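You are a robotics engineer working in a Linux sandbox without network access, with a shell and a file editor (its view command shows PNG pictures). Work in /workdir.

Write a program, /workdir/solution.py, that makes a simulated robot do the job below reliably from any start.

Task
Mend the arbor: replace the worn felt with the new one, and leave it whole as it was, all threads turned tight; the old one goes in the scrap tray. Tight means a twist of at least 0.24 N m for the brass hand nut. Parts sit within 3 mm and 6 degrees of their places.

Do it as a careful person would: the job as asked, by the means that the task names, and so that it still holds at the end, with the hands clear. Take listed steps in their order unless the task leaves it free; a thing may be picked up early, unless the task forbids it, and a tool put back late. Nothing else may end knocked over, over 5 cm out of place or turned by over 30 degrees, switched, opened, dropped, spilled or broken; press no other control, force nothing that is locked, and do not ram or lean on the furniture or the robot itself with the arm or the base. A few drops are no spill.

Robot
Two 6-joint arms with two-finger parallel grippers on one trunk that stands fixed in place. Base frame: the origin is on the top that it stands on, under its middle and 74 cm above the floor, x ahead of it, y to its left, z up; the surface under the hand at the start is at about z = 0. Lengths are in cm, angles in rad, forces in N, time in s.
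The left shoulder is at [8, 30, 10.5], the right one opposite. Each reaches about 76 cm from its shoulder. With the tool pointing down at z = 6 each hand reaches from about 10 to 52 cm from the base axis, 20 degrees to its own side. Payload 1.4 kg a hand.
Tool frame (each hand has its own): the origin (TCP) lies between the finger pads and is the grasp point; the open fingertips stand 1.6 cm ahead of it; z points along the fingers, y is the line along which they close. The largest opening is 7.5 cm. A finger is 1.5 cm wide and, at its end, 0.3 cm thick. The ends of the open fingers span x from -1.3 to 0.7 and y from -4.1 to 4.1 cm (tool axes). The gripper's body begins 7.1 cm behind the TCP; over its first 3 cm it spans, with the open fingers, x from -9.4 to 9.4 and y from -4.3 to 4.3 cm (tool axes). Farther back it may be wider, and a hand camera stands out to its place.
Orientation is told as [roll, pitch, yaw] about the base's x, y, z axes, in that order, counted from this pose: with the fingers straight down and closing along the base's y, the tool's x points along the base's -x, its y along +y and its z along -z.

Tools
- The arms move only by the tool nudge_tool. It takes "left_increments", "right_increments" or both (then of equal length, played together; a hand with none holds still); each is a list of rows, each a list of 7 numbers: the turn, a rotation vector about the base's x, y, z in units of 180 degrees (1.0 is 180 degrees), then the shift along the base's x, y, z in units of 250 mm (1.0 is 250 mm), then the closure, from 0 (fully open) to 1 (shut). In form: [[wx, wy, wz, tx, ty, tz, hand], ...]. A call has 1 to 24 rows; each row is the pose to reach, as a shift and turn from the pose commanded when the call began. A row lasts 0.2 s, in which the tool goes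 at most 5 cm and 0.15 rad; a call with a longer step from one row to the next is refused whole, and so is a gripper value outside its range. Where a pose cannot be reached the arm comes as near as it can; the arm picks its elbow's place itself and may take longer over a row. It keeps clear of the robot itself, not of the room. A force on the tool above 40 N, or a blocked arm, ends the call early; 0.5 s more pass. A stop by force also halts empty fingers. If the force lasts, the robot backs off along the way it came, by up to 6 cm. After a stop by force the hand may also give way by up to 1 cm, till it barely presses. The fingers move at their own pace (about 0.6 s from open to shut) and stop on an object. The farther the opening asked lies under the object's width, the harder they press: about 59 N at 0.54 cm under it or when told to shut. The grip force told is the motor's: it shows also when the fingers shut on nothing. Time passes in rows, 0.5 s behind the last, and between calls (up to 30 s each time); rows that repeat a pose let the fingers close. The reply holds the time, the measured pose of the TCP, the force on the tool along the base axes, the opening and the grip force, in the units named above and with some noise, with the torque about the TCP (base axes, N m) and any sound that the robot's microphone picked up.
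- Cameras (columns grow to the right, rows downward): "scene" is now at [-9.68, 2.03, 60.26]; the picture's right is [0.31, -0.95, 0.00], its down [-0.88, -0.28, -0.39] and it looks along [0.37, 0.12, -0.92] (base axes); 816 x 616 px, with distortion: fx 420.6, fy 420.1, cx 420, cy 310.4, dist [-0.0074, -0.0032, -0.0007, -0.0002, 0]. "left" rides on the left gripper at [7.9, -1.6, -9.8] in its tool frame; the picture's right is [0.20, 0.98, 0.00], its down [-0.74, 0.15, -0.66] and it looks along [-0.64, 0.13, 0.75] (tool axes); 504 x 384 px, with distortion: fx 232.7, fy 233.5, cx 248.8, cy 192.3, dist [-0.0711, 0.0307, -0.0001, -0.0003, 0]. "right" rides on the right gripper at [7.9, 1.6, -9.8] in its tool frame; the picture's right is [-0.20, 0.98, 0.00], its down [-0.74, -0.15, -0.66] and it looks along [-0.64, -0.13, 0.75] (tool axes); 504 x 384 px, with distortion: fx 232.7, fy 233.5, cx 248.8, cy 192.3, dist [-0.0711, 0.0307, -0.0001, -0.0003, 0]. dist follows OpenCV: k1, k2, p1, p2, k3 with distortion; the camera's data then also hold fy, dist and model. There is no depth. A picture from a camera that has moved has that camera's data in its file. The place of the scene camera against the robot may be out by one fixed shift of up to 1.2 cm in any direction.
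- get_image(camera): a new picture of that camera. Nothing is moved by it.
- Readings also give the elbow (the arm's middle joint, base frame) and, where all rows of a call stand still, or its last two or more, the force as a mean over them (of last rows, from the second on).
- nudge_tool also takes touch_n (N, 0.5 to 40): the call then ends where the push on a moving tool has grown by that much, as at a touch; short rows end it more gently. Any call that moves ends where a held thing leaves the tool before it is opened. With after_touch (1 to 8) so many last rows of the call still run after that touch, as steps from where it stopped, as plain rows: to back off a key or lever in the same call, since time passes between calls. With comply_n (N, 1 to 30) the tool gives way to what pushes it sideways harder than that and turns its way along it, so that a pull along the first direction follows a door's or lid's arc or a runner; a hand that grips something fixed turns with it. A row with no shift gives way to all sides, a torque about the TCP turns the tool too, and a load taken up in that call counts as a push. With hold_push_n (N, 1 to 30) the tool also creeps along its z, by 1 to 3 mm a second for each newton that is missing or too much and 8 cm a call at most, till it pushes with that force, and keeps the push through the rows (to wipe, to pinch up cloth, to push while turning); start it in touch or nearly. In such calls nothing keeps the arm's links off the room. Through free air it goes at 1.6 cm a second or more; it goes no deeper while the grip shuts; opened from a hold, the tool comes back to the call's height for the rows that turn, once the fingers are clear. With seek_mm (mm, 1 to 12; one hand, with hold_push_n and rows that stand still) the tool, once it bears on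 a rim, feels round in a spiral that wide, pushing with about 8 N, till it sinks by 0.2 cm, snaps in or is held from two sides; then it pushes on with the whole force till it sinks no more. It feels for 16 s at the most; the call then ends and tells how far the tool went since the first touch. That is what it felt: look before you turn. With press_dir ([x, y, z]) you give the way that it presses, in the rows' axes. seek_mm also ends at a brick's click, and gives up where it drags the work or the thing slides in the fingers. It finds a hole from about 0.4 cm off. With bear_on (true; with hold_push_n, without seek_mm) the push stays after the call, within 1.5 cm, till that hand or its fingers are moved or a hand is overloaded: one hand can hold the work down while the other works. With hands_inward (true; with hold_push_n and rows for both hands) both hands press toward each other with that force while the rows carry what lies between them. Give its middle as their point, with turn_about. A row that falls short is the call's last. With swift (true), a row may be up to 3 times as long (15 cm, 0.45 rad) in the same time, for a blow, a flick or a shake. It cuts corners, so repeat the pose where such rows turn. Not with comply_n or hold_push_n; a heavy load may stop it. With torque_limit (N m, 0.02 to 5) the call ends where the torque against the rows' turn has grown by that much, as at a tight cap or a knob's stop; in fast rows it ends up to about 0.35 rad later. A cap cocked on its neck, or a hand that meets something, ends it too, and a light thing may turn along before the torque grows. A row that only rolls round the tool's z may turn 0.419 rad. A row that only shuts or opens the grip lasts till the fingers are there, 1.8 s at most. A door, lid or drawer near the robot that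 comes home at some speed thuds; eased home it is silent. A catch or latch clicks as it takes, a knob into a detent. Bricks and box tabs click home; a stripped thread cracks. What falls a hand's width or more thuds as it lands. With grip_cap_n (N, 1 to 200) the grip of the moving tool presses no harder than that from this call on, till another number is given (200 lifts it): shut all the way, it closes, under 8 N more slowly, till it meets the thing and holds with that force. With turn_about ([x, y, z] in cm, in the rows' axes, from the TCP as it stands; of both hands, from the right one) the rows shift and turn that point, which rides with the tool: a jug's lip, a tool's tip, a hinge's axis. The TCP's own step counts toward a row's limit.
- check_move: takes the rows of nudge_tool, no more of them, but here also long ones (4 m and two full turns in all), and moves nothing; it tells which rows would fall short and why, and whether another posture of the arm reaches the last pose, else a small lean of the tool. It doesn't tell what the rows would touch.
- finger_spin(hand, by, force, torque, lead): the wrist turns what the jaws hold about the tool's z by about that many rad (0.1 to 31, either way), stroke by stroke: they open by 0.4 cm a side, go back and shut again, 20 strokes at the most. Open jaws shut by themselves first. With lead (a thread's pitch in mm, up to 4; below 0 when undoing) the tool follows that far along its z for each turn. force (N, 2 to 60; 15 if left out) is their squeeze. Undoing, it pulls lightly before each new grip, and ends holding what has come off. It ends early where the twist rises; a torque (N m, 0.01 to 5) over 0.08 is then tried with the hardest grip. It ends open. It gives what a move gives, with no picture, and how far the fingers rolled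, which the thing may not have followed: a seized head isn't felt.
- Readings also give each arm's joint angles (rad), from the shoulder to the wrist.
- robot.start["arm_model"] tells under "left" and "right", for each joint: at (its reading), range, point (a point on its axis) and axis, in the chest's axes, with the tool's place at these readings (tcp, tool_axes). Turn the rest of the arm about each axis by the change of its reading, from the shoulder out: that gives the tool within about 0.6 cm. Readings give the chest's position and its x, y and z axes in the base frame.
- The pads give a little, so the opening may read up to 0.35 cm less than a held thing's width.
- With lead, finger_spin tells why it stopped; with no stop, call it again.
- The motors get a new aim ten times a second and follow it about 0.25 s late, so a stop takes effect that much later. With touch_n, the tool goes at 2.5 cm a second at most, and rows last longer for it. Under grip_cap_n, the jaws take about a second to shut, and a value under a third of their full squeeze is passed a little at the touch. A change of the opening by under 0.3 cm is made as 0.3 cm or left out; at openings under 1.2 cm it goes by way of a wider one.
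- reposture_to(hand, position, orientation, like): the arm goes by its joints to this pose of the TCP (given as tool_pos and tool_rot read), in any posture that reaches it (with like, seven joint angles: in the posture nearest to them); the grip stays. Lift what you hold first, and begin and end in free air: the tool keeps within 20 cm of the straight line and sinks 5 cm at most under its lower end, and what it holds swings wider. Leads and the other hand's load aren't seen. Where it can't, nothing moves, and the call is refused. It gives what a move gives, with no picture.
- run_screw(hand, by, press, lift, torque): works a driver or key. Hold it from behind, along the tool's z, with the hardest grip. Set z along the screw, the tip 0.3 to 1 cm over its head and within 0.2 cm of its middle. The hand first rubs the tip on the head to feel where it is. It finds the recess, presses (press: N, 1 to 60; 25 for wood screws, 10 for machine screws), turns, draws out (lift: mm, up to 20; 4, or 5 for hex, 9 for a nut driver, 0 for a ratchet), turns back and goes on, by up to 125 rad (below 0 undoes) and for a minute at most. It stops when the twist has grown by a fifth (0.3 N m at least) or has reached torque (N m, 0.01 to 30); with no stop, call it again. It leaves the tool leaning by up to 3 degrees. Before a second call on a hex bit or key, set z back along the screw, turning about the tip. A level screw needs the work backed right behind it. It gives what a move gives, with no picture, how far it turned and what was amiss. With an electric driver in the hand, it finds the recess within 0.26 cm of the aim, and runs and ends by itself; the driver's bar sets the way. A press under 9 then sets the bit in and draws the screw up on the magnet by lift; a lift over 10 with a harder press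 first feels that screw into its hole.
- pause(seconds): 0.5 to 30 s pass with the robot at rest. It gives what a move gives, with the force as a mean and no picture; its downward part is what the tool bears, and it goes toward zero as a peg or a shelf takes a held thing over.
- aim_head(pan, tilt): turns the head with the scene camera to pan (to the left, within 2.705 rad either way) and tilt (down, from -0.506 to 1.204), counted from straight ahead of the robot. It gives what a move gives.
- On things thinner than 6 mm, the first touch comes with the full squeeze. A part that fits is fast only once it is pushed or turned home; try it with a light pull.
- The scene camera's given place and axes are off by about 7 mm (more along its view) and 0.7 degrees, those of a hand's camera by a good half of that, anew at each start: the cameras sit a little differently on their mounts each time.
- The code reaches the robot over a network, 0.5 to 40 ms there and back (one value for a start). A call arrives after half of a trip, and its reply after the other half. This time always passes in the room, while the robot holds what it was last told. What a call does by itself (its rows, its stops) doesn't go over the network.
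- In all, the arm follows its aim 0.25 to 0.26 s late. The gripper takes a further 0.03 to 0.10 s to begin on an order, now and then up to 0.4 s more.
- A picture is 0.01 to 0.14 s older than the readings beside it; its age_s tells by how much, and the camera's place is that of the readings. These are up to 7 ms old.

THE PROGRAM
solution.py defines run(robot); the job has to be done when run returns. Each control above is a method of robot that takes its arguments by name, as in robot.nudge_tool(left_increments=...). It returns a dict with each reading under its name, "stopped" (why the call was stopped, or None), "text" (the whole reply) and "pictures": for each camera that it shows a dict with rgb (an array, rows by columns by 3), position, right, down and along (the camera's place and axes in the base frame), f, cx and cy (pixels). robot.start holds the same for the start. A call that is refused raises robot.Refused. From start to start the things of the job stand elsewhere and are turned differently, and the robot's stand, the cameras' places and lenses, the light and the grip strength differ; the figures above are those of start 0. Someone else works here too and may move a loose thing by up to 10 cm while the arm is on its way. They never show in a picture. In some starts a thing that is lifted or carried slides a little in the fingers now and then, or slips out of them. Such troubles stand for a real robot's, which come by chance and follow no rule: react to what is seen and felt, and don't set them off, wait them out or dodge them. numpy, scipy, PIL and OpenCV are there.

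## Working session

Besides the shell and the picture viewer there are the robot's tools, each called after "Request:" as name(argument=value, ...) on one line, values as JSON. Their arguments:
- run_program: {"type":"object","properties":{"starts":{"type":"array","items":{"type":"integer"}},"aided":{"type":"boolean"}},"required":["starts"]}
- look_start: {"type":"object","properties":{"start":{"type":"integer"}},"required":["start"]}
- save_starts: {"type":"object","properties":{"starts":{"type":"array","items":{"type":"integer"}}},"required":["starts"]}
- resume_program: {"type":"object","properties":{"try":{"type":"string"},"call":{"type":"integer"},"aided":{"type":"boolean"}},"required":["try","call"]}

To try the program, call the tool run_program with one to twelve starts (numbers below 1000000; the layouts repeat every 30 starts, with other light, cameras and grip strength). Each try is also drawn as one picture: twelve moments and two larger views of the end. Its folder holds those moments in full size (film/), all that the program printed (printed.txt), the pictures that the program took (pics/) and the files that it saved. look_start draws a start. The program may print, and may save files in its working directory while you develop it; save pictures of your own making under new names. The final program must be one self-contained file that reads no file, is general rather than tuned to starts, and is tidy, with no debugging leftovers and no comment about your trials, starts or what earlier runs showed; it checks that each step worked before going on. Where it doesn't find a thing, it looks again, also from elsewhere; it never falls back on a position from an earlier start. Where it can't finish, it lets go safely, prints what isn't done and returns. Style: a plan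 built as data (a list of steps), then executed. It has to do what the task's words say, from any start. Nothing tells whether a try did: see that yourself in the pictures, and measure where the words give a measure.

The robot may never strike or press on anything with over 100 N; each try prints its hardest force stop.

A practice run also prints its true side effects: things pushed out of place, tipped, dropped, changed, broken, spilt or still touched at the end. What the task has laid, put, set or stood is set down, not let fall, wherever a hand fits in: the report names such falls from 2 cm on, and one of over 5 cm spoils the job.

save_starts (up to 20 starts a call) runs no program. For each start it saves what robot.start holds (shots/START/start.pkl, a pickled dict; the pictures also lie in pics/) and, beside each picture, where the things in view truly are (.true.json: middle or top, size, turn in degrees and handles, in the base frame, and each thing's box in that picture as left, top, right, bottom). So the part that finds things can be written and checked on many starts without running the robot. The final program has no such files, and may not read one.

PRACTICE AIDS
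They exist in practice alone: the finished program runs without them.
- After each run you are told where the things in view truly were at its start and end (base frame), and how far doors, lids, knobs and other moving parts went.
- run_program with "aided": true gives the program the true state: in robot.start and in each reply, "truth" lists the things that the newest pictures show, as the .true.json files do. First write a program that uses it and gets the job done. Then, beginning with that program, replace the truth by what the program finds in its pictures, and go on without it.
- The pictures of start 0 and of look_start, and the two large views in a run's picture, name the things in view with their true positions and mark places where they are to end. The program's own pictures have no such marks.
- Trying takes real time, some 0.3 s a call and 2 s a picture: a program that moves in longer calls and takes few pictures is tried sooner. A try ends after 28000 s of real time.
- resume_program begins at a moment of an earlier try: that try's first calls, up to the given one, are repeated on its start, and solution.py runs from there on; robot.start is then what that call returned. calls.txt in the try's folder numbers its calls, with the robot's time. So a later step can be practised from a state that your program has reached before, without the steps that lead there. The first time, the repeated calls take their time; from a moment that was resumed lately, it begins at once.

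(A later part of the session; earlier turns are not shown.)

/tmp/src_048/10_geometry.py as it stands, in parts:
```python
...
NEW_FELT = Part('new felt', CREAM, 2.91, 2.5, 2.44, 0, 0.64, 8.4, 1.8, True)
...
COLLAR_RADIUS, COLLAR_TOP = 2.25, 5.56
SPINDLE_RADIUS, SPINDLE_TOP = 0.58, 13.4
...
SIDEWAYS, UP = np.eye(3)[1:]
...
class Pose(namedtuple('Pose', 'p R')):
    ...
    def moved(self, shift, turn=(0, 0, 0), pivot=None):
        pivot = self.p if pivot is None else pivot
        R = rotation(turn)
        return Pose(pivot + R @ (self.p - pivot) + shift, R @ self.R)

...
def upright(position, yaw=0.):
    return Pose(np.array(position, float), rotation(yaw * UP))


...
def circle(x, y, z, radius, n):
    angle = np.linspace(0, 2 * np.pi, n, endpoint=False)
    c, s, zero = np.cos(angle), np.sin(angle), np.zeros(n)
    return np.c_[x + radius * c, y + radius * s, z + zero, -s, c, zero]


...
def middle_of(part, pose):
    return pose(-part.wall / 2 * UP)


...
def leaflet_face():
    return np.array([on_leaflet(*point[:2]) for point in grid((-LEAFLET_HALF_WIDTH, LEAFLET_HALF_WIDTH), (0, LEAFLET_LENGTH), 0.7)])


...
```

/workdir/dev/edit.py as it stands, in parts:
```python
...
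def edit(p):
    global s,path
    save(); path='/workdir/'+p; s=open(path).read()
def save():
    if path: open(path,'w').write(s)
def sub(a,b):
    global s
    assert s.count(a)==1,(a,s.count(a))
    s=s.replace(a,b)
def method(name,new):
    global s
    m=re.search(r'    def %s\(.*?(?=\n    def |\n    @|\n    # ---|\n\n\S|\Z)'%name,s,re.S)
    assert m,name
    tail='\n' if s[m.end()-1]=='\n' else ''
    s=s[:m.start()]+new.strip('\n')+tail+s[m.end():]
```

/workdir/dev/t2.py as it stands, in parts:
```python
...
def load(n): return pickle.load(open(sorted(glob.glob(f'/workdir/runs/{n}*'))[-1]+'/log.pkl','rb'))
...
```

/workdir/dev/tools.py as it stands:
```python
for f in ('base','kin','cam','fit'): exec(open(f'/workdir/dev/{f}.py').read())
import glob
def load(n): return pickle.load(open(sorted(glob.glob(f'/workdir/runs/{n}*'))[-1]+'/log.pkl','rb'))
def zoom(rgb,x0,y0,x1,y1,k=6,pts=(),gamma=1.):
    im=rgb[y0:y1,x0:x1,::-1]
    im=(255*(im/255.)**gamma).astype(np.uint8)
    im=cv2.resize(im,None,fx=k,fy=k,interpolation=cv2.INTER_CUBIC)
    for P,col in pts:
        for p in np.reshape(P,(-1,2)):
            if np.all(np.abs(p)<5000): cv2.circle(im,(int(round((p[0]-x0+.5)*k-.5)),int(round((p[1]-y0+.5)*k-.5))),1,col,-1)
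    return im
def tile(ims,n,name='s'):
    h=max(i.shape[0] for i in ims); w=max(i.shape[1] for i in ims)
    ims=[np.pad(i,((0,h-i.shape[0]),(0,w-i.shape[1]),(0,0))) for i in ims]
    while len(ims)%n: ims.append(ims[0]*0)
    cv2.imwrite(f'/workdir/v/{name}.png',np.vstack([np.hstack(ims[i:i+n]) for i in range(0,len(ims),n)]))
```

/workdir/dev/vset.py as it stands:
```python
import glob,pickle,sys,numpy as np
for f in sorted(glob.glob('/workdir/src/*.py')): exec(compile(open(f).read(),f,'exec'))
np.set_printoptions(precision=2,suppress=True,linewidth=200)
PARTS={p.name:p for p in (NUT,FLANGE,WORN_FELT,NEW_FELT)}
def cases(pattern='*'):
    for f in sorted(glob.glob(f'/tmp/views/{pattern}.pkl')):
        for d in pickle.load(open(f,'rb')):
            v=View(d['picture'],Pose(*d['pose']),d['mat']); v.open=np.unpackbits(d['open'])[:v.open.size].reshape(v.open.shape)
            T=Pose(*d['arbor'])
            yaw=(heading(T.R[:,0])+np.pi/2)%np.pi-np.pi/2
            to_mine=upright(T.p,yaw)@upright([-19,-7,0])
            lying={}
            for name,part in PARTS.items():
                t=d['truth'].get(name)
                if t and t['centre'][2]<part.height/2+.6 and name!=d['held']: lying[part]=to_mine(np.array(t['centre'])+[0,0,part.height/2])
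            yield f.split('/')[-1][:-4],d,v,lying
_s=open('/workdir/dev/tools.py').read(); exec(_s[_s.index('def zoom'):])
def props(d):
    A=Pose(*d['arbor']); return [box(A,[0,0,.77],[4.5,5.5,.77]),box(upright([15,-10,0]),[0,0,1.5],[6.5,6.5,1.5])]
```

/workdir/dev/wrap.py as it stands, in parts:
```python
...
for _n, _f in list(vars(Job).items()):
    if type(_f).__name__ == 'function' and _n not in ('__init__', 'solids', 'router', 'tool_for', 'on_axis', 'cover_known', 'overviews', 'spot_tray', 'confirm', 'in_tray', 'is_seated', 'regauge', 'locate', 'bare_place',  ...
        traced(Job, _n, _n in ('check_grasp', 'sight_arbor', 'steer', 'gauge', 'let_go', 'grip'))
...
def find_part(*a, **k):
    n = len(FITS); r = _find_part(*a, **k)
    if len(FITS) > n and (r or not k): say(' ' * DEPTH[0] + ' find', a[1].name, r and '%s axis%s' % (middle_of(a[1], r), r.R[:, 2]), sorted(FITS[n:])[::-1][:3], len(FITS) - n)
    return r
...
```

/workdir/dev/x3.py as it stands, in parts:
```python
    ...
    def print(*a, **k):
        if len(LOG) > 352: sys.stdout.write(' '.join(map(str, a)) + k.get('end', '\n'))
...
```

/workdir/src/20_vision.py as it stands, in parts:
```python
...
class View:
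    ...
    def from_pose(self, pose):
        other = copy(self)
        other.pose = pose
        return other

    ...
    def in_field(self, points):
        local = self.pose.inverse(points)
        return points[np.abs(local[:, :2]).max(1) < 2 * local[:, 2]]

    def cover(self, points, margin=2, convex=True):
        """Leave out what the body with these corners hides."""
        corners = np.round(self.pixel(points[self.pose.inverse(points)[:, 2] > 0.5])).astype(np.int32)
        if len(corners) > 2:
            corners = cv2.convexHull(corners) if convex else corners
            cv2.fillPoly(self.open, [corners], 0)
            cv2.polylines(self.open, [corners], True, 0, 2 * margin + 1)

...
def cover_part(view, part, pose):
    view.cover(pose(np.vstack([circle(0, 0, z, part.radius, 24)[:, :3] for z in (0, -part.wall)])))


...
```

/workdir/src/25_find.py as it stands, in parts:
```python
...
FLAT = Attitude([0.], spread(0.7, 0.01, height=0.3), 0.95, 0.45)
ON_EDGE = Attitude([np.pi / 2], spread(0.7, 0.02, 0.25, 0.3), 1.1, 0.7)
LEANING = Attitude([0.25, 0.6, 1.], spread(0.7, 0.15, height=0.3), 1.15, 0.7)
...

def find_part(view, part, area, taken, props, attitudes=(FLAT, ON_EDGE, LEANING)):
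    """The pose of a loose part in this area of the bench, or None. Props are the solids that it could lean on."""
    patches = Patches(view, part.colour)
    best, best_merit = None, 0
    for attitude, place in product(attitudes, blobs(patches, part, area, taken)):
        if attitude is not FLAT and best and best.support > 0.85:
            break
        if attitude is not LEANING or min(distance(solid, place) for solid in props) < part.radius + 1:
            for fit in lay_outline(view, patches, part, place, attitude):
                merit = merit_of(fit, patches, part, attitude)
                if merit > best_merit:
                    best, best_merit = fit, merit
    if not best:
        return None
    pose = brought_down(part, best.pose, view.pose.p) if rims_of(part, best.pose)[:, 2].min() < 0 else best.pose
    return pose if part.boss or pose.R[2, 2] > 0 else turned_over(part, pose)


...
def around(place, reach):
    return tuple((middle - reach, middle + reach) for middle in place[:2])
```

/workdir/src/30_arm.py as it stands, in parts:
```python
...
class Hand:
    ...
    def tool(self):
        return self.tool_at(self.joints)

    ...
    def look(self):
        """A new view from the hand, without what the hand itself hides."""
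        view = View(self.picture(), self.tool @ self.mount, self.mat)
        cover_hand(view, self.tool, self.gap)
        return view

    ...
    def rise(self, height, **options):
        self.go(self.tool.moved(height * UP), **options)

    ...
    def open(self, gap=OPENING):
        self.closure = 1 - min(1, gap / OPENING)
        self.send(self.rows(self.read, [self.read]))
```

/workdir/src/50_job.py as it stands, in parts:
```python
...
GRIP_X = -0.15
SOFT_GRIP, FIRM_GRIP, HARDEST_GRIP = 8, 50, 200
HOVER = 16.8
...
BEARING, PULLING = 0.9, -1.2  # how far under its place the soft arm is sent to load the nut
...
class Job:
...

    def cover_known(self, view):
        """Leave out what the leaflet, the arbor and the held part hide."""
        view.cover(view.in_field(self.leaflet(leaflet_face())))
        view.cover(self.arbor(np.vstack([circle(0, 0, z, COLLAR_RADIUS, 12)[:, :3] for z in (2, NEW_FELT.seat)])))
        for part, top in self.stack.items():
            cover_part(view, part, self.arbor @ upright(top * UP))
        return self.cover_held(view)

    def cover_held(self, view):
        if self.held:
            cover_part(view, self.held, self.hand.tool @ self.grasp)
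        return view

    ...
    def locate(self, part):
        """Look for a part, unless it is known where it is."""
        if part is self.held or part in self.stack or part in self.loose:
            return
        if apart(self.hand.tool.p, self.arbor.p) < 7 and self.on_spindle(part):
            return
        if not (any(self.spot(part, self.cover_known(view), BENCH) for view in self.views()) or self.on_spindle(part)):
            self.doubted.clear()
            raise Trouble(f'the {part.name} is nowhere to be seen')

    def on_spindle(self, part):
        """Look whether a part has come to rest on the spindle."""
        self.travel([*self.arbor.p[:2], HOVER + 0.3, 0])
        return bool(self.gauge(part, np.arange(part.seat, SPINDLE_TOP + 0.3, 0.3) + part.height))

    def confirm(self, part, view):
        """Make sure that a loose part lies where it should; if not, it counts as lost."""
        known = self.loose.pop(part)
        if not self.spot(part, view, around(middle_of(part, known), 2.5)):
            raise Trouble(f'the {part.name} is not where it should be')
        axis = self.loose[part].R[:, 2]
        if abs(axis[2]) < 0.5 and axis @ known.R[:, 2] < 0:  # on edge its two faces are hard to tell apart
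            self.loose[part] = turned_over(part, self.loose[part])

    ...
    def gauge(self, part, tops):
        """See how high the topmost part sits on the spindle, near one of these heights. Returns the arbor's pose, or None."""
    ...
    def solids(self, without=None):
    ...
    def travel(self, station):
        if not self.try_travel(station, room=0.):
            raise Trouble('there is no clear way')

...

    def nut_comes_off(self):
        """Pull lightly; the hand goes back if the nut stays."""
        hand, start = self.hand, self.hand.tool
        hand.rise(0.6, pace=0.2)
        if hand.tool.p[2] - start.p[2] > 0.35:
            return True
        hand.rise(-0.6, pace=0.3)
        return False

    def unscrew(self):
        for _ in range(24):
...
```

```bash
cd /workdir; for k in 23 17; do f=runs/050_start$k/trace.txt; n=$(grep -n "twist_nut" $f | head -1 | cut -d: -f1); m=$(grep -n "^ *twist_nut 0.65" $f | tail -1 | cut -d: -f1); echo == $k; sed -n "$((n-45)),$((m+6))p" $f | grep -A1 "turn_nut -3.2\|turn_nut 3.2\|twist_nut [-0]\|pic left \[\|stopped\|gauge" | grep -v "^--\| arbor \[\|n1 d\|regrip" | cut -c1-230 | tail -52; done
```

```text
== 23
turn_nut -3.20 0.90 0.05
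  #320 t547 n24 d [ 0.24  0.32 -0.71] w-1.20 -> [20.01  8.5  14.46] yaw-0.632 F [1.0, -0.4, 6.7] Mz 0.05 gap 3.43
   #325 pic left [('brass', [19.0, 7.0, 13.1], 0)]
  gauge 14.09 (0.89, 53) of 3
turn_nut -3.20 0.90 0.05
  #328 t572 n24 d [ 0.24  0.32 -0.71] w-1.20 -> [20.01  8.54 14.38] yaw-0.633 F [-1.4, 0.3, 4.7] Mz 0.08 gap 3.43
   #333 pic left [('brass', [19.0, 7.0, 13.0], 0)]
  gauge 14.01 (0.88, 58) of 3
turn_nut -3.20 0.90 0.05
  #336 t596 n24 d [ 0.24  0.32 -0.71] w-1.20 -> [19.89  8.64 14.13] yaw-0.626 F [-1.3, -0.1, 4.7] Mz 0.06 gap 3.43
   #341 pic left [('steel', [19.0, 7.0, 11.4], 0), ('brass', [19.0, 7.0, 12.9], 0)]
  gauge 13.92 (0.84, 57) of 3
turn_nut -3.20 0.90 0.05
  #344 t621 n24 d [ 0.24  0.32 -0.71] w-1.20 -> [20.    8.52 14.06] yaw-0.625 F [0.6, -1.4, 5.5] Mz 0.04 gap 3.43
  #345 t626 n24 d [ 0.4   0.17 -0.2 ] w-1.20 -> [20.1   8.61 14.  ] yaw-1.601 F [-1.1, -0.2, 0.1] Mz 0.07 gap 3.43 stopped in row 22 (left hand): the torque grew by the amount asked; the commanded pose is now the measured one
turn_nut = stopped in row 22 (left hand): the torque grew by the amount asked; the commanded pose is now the measured one
twist_nut 0.65 0.90 0.70
    #348 pic left [('new f', [19.0, 7.0, 9.6], 0)]
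   gauge 13.92 (0.97, 64) of 3
twist_nut -0.42 -1.20 0.35
   gauge 13.87 (0.94, 64) of 3
twist_nut 0.60 0.00 0.70
   gauge 13.87 (0.92, 64) of 3
   #387 t658 n2 d [-0.03  0.1  -0.99] w-0.01 -> [20.18  8.93 14.25] yaw-1.356 F [0.7, 0.1, 0.9] Mz -0.02 gap 4.96
   gauge 13.89 (0.98, 64) of 3
    gauge 13.95 (1.0, 64) of 3
    #416 t682 n4 d [-0.02  0.13 -3.08] w-0.01 -> [20.47  8.99 13.88] yaw-2.660 F [0.6, -2.3, 0.8] Mz 0.05 gap 7.51
    gauge 13.95 (0.89, 64) of 3
  turn_nut 3.20 0.90
    #420 t689 n23 d [-0.79 -0.42 -0.61] w-3.07 -> [19.69  8.36 13.86] yaw0.539 F [3.7, -2.3, 3.7] Mz -0.09 gap 3.43
     #423 pic left [('brass', [19.0, 7.0, 13.0], 0)]
    gauge 14.03 (0.97, 64) of 3
  turn_nut 3.20 0.90
    #426 t703 n23 d [-0.79 -0.42 -0.58] w-3.07 -> [19.64  8.39 13.98] yaw0.534 F [6.3, -5.1, 8.6] Mz -0.09 gap 3.43
      #429 pic left [('brass', [19.0, 7.0, 13.1], 0)]
     gauge 14.04 (0.88, 64) of 3
   turn_nut -3.20 0.90 0.05
     #432 t714 n24 d [ 0.25  0.33 -0.72] w-1.20 -> [19.86  8.56 14.35] yaw-0.632 F [-0.7, 0.9, 4.9] Mz 0.06 gap 3.43
      #437 pic left [('brass', [19.0, 7.0, 13.0], 0)]
     gauge 13.94 (0.94, 53) of 3
   turn_nut -3.20 0.90 0.05
     #440 t739 n24 d [ 0.24  0.32 -0.72] w-1.20 -> [20.01  8.59 14.02] yaw-0.628 F [-0.9, -1.7, 3.7] Mz 0.05 gap 3.43
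      #445 pic left [('brass', [19.0, 7.0, 12.9], 0)]
     gauge 13.88 (0.87, 55) of 3
   turn_nut -3.20 0.90 0.05
     #448 t765 n24 d [ 0.24  0.32 -0.72] w-1.20 -> [19.92  8.55 13.98] yaw-0.630 F [-0.6, 0.3, 3.9] Mz 0.08 gap 3.43
     gauge 13.91 (0.85, 54) of 3
   turn_nut -3.20 0.90 0.05
     #456 t785 n24 d [ 0.24  0.32 -0.71] w-1.20 -> [19.71  8.38 14.05] yaw0.504 F [1.3, -0.2, 0.1] Mz -0.18 gap 3.43 stopped in row 3 (left hand): the torque grew by the amount asked; the commanded pose is now the measured one
   turn_nut = stopped in row 3 (left hand): the torque grew by the amount asked; the commanded pose is now the measured one
twist_nut 0.65 0.90 0.70
   gauge 13.90 (0.97, 64) of 3
== 17
  #346 t600 n24 d [ 0.02  0.13 -1.03] w-1.20 -> [18.87  6.55 14.3 ] yaw-0.670 F [-0.3, 1.6, 5.9] Mz 0.14 gap 3.51
   #351 pic left [('brass', [19.0, 7.0, 13.0], 0)]
  gauge 14.04 (0.97, 64) of 3
  #352 t616 n2 d [ 0.14 -0.13  1.08] w0.01 -> [18.79  6.62 14.34] yaw0.520 F [-2.0, 0.3, -2.7] Mz -0.02 gap 4.9
  gauge 14.01 (0.84, 64) of 3
turn_nut -3.20 0.90 0.05
  #355 t623 n24 d [ 0.02  0.13 -1.03] w-1.20 -> [18.92  6.56 14.21] yaw-0.667 F [-1.4, 3.0, 2.4] Mz 0.1 gap 3.51
   #360 pic left [('new f', [19.0, 7.0, 9.6], 0), ('steel', [19.0, 7.0, 11.4], 0), ('brass', [19.0, 7.0, 12.9], 0)]
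  gauge 13.97 (0.9, 61) of 3
  #361 t639 n2 d [ 0.02 -0.15  1.02] w0.01 -> [18.83  6.69 14.18] yaw0.518 F [-1.6, 1.9, -0.8] Mz -0.04 gap 4.99
  gauge 13.95 (0.86, 64) of 3
turn_nut -3.20 0.90 0.05
  #365 t647 n24 d [ 0.02  0.13 -1.02] w-1.20 -> [18.88  6.56 14.12] yaw-0.662 F [1.4, 0.9, 6.6] Mz 0.1 gap 3.48
  #366 t651 n24 d [ 0.1  -0.04 -0.02] w-1.20 -> [18.98  6.53 14.2 ] yaw-1.567 F [-0.7, 1.3, -1.5] Mz 0.08 gap 3.48 stopped in row 21 (left hand): the torque grew by the amount asked; the commanded pose is now the measured one
turn_nut = stopped in row 21 (left hand): the torque grew by the amount asked; the commanded pose is now the measured one
twist_nut 0.65 0.90 0.70
   gauge 13.96 (0.86, 57) of 3
twist_nut -0.42 -1.20 0.35
   gauge 13.88 (0.92, 59) of 3
   gauge 13.90 (0.9, 59) of 3
twist_nut 0.60 0.00 0.70
   gauge 13.88 (0.88, 64) of 3
   gauge 13.87 (0.83, 60) of 3
    gauge 13.88 (0.88, 64) of 3
    #439 t707 n4 d [ 0.12 -0.01 -3.05] w-0.00 -> [18.91  6.28 14.24] yaw-2.691 F [3.0, -5.0, 3.1] Mz -0.04 gap 7.48
    gauge 13.89 (0.8, 64) of 3
  turn_nut 3.20 0.90
    #442 t714 n23 d [-0.13  0.02 -0.8 ] w-3.08 -> [18.96  6.55 14.19] yaw0.499 F [1.1, -1.6, 8.3] Mz -0.06 gap 3.48
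     #445 pic left [('brass', [19.0, 7.0, 13.0], 0)]
    gauge 13.98 (0.92, 53) of 3
    #446 t721 n2 d [ 0.11 -0.02  1.  ] w-0.02 -> [18.89  6.38 14.35] yaw-2.689 F [-3.4, 4.0, -4.6] Mz 0.08 gap 4.99
    gauge 13.97 (0.66, 59) of 3
  turn_nut 3.20 0.90
    #450 t728 n23 d [-0.14  0.01 -0.8 ] w-3.08 -> [18.92  6.51 14.28] yaw0.509 F [1.6, -2.9, 7.0] Mz -0.06 gap 3.48
      #453 pic left [('brass', [19.0, 7.0, 13.1], 0)]
     gauge 14.06 (0.89, 54) of 3
     gauge 14.05 (0.88, 60) of 3
   turn_nut -3.20 0.90 0.05
     #458 t738 n24 d [ 0.01  0.12 -1.03] w-1.20 -> [18.94  6.55 14.3 ] yaw-0.659 F [-1.3, 0.4, 5.2] Mz 0.05 gap 3.51
      #463 pic left [('new f', [19.0, 7.0, 9.7], 0), ('steel', [19.0, 7.0, 11.5], 0), ('brass', [19.0, 7.0, 13.0], 0)]
     gauge 13.97 (0.86, 59) of 3
     gauge 13.96 (0.86, 64) of 3
   turn_nut -3.20 0.90 0.05
     #468 t762 n24 d [ 0.01  0.13 -1.03] w-1.20 -> [18.91  6.59 13.97] yaw-0.669 F [-0.5, 1.8, 4.4] Mz 0.09 gap 3.45
      #473 pic left [('new f', [19.0, 7.0, 9.6], 0), ('steel', [19.0, 7.0, 11.4], 0), ('brass', [19.0, 7.0, 12.9], 0)]
     gauge 13.94 (0.92, 64) of 3
     gauge 13.93 (0.86, 64) of 3
   turn_nut -3.20 0.90 0.05
     #478 t788 n24 d [ 0.01  0.12 -1.03] w-1.20 -> [18.87  6.57 14.15] yaw-0.295 F [-0.6, -1.2, 2.2] Mz -0.06 gap 3.45 stopped in row 18 (left hand): the torque grew by the amount asked; the commanded pose is now the measured one
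   turn_nut = stopped in row 18 (left hand): the torque grew by the amount asked; the commanded pose is now the measured one
twist_nut 0.65 0.90 0.70
   gauge 13.94 (0.94, 64) of 3
```

```bash
cd /workdir; python3 - <<'EOF'
import pickle,numpy as np,cv2
from PIL import Image
L=pickle.load(open('runs/050_start18/log.pkl','rb'))
ims=[cv2.resize(L[i][2]['pictures']['left']['rgb'][60:300,130:370],None,fx=2,fy=2,interpolation=cv2.INTER_CUBIC) for i in (85,93,97)]
Image.fromarray(np.hstack(ims)).save('/tmp/a.png')
print([t for t in L[97][2]['truth'] if 'brass' in t['name']])
EOF
```

```text
[{'name': 'brass hand nut', 'centre': [19.3, 7.8, 13.6], 'size': [3.6, 3.6, 1.9], 'yaw': -130.0, 'tilt': 50, 'foot_top_z': [11.4, 15.9]}]
```

View /tmp/a.png

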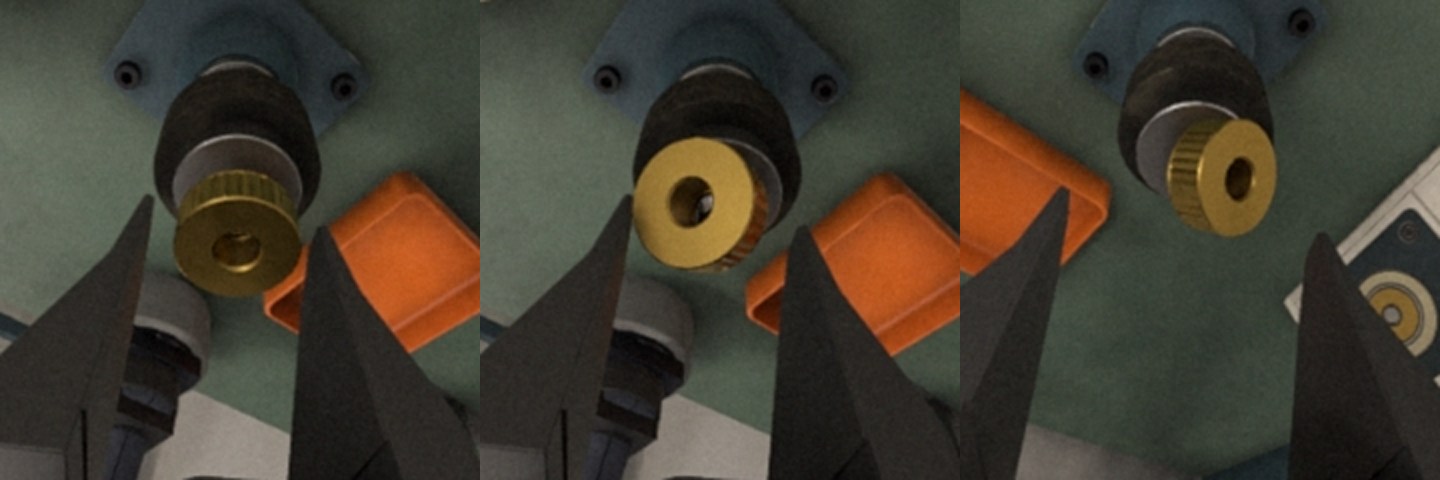

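```bash
cd /workdir; grep -n -B6 "stops so far" runs/050_start23/trace.txt | head -9 | cut -c1-330; cat > /tmp/ck.py <<'EOF'
exec(open('/workdir/dev/vset.py').read())
import time
EOF
cat dev/exp.sh; cat dev/xlib.py | head -40; cat dev/resume.sh
```

```text
900-    arbor [-0.05 -0.02 -0.  ] tilt[0.2 0.1] [(0.93, 148)] tool [18.84  7.18 14.72]
901-   gauge 13.91 (0.95, 64) of 3
902-   #507 t824 n1 d [ 0.06 -0.08 -0.64] w-0.00 -> [20.06  8.84 14.25] yaw-1.011 F [0.9, -0.6, 1.9] Mz -0.03 gap 4.93
903-    #508 pic left
904-    arbor [-0.05 -0.    0.02] tilt[0.2 0.1] [(0.93, 148)] tool [18.87  7.18 14.05]
905-   gauge 13.92 (1.0, 64) of 3
906:    #509 t825 n1 d [0. 0. 0.] w0.00 -> [19.94  8.83 14.18] yaw-1.016 F [-1.0, 1.7, -0.6] Mz -0.24 gap 3.43 stops so far: 1, the hardest at 40 N stopped in row 1 (left hand): the force on the tool passed its limit at 40 N (the readings are from after the stop); the commanded pose is now the measured one
907- turn_nut -0.02
908:   #510 t826 n1 d [ 0.01  0.   -0.  ] w-0.02 -> [19.94  8.82 14.24] yaw-1.023 F [-0.2, -1.5, 3.7] Mz -0.08 gap 3.43 stops so far: 1, the hardest at 40 N
#!/bin/bash
# exp.sh RUN CALL FILE : that run's own program + experiment, resumed at the call
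cd /workdir; d=$(ls -d runs/$1* | tail -1)
python3 - "$d" "$2" "$3" <<'PY'
import sys
d,call,f=sys.argv[1:]
s=open(d+'/solution.py').read(); i=s.index('# ======== development wrapper')
w=open('dev/wrap.py').read().replace('RESUME = None',"RESUME = ('/workdir/%s/log.pkl', %s)"%(d,call)).replace('UNDO = True','UNDO = False')
open('solution.py','w').write(s[:i]+open('dev/xlib.py').read()+open(f).read()+w)
PY
python3 -m py_compile solution.py; rm -rf __pycache__; grep "^$2 " $d/calls.txt

def yaw_truth(job):
    job.hand.picture(); return [TRUTH[k]['yaw'] for k in ('brass hand nut', 'steel flange')]
def probe(job, sign, limit, load=(0, 0, 0), roll=0.3, force=200, steps=14, step=0.02, open_first=False):
    hand = job.hand
    job.regrip_nut(roll, force); gap = hand.gap
    if np.any(load): hand.go(hand.tool.moved(np.array(load, float)), pace=0.3)
    F = hand.force; y0 = hand.tool; ms = []
    for _ in range(steps):
        job.turn_nut(sign * step); ms.append(hand.moment[2])
        if -sign * hand.moment[2] > limit: break
    turned = y0.way_to(hand.tool)[1][2]
    if open_first: job.let_go()
    if np.any(load): hand.go(hand.tool.moved(-np.array(load, float)), pace=0.3)
    if not open_first: job.let_go()
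    print('undo ' if sign > 0 else 'tight', load, 'r%.1f' % roll, 'gap', gap, 'F', F.round(0), 'turned %.2f' % turned, ' '.join('%d' % round(abs(100 * m)) for m in ms[-16:]), yaw_truth(job))
    job.held, job.grasp = NUT, grasp_of(NUT)
    return abs(hand.moment[2]), ms
def prefix(robot, upto=None):
    job = Job(robot)
    for step in PLAN[:upto]: assert carry_out(job, *step)
    return job

def to_stop(job, limit):
    for _ in range(5):
        ms = probe(job, -1, limit, (0, 0, -1), steps=36, step=0.03, roll=0.6, open_first=True)[1]
        if len(ms) < 36: return
#!/bin/bash
# resume.sh RUN CALL : make the built solution replay that run's log up to the call
cd /workdir; d=$(ls -d runs/$1* | tail -1)
sed -i "s#^RESUME = None#RESUME = ('/workdir/$d/log.pkl', $2)#" solution.py; grep -n "^$2 " $d/calls.txt; tail -1 $d/calls.txt
```

```bash
cd /workdir; cat > /tmp/e.py <<'EOF'
exec(open('/workdir/dev/edit.py').read())
edit('src/50_job.py')
sub("8, 50, 200","8, 50, 150")
method('nut_comes_off','''
    def nut_comes_off(self):
        """Pull lightly; the hand goes back if the nut stays."""
        hand, start = self.hand, self.hand.tool
        hand.rise(-PULLING, pace=0.3)
        if hand.tool.p[2] - start.p[2] > 0.5:
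            return True
        hand.rise(PULLING, pace=0.4)
        return False
''')
method('cover_known','''
    def cover_known(self, view):
        """Leave out what the leaflet, the arbor and the held part hide."""
        view.cover(view.in_field(self.leaflet(leaflet_face())))
        if not any(self.is_hooked(pose) for pose in self.loose.values()):
            view.cover(self.arbor(np.vstack([circle(0, 0, z, COLLAR_RADIUS, 12)[:, :3] for z in (2, NEW_FELT.seat)])))
            for part, top in self.stack.items():
                cover_part(view, part, self.arbor @ upright(top * UP))
        return self.cover_held(view)
''')
method('spot','''
    def is_hooked(self, pose):
        return pose.p[2] > NEW_FELT.seat

    def spot(self, part, view, area, hooked=False, attitudes=(FLAT, ON_EDGE, LEANING)):
        """Note how a loose part lies, if it shows in this area: on the mat, or hooked on the spindle's end."""
        taken = [middle_of(other, pose) for other, pose in self.loose.items() if other is not part] + self.doubted
        floor = hooked * (SPINDLE_TOP + 0.4 - part.radius) * UP
        found = find_part(view.from_pose(view.pose.moved(-floor)), part, area, taken, self.solids(part), [LEANING] if hooked else attitudes)
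        if found:
            self.loose[part] = found.moved(floor)
        return bool(found)
''')
method('on_spindle','''
    def on_spindle(self, part):
        """Look whether a part has come to rest on the spindle, level or cocked."""
        self.travel([*self.arbor.p[:2], HOVER + 0.3, 0])
        level = self.gauge(part, np.arange(part.seat, SPINDLE_TOP + 0.3, 0.3) + part.height)
        return bool(level) or self.spot(part, self.hand.look(), around(self.arbor.p, 2), hooked=True)
''')
sub("if not self.spot(part, view, around(middle_of(part, known), 2.5)):","if not self.spot(part, view, around(middle_of(part, known), 2.5), self.is_hooked(known)):")
edit('src/25_find.py')
sub("def find_part(view, part, area, taken, props, attitudes=(FLAT, ON_EDGE, LEANING)):","def find_part(view, part, area, taken, props, attitudes):")
save()
EOF
python3 /tmp/e.py; sed -i 's/props(d))/props(d),(FLAT,ON_EDGE,LEANING))/' /tmp/b2.py /tmp/b3.py; sed -i 's/if len(FITS) > n and (r or not k)/if len(FITS) > n and (r or a[-1] != [FLAT])/' dev/wrap.py; sed -i "s/if len(FITS) > n and (r or a\[-1\] != \[FLAT\])/if len(FITS) > n and (r or a[-1][-1] is not FLAT)/; s/'in_tray', /'in_tray', 'is_hooked', /" dev/wrap.py; cat /tmp/rp.py
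```

```text
import sys
exec(open('/workdir/dev/replay.py').read())
replay(sys.argv[1],upto=int(sys.argv[2])); print('\n'.join(l[:200] for l in TRACE[-int(sys.argv[3]):]))
```

```bash
cd /workdir; ls; ls runs | tail -5; wc -l src/*; cat dev/build.sh; cat dev/resume.sh
```

```text
dev
pics
runs
shots
solution.py
src
start0
v
050_start28
050_start29
050_start6
050_start8
050_start9
  267 src/10_geometry.py
  213 src/20_vision.py
  132 src/25_find.py
  202 src/30_arm.py
  150 src/40_route.py
  609 src/50_job.py
   42 src/60_plan.py
 1615 total
#!/bin/bash
# build.sh [experiment]: sources (+ experiment) + wrapper -> solution.py ; build.sh final: sources only
cd /workdir
if [ "$1" = final ]; then cat src/*.py > solution.py; elif [ -n "$1" ]; then cat src/[1-5]*.py dev/$1.py dev/wrap.py > solution.py; else cat src/*.py dev/wrap.py > solution.py; fi
python3 -m py_compile solution.py && wc -l solution.py; rm -rf __pycache__
#!/bin/bash
# resume.sh RUN CALL : make the built solution replay that run's log up to the call
cd /workdir; d=$(ls -d runs/$1* | tail -1)
sed -i "s#^RESUME = None#RESUME = ('/workdir/$d/log.pkl', $2)#" solution.py; grep -n "^$2 " $d/calls.txt; tail -1 $d/calls.txt
```

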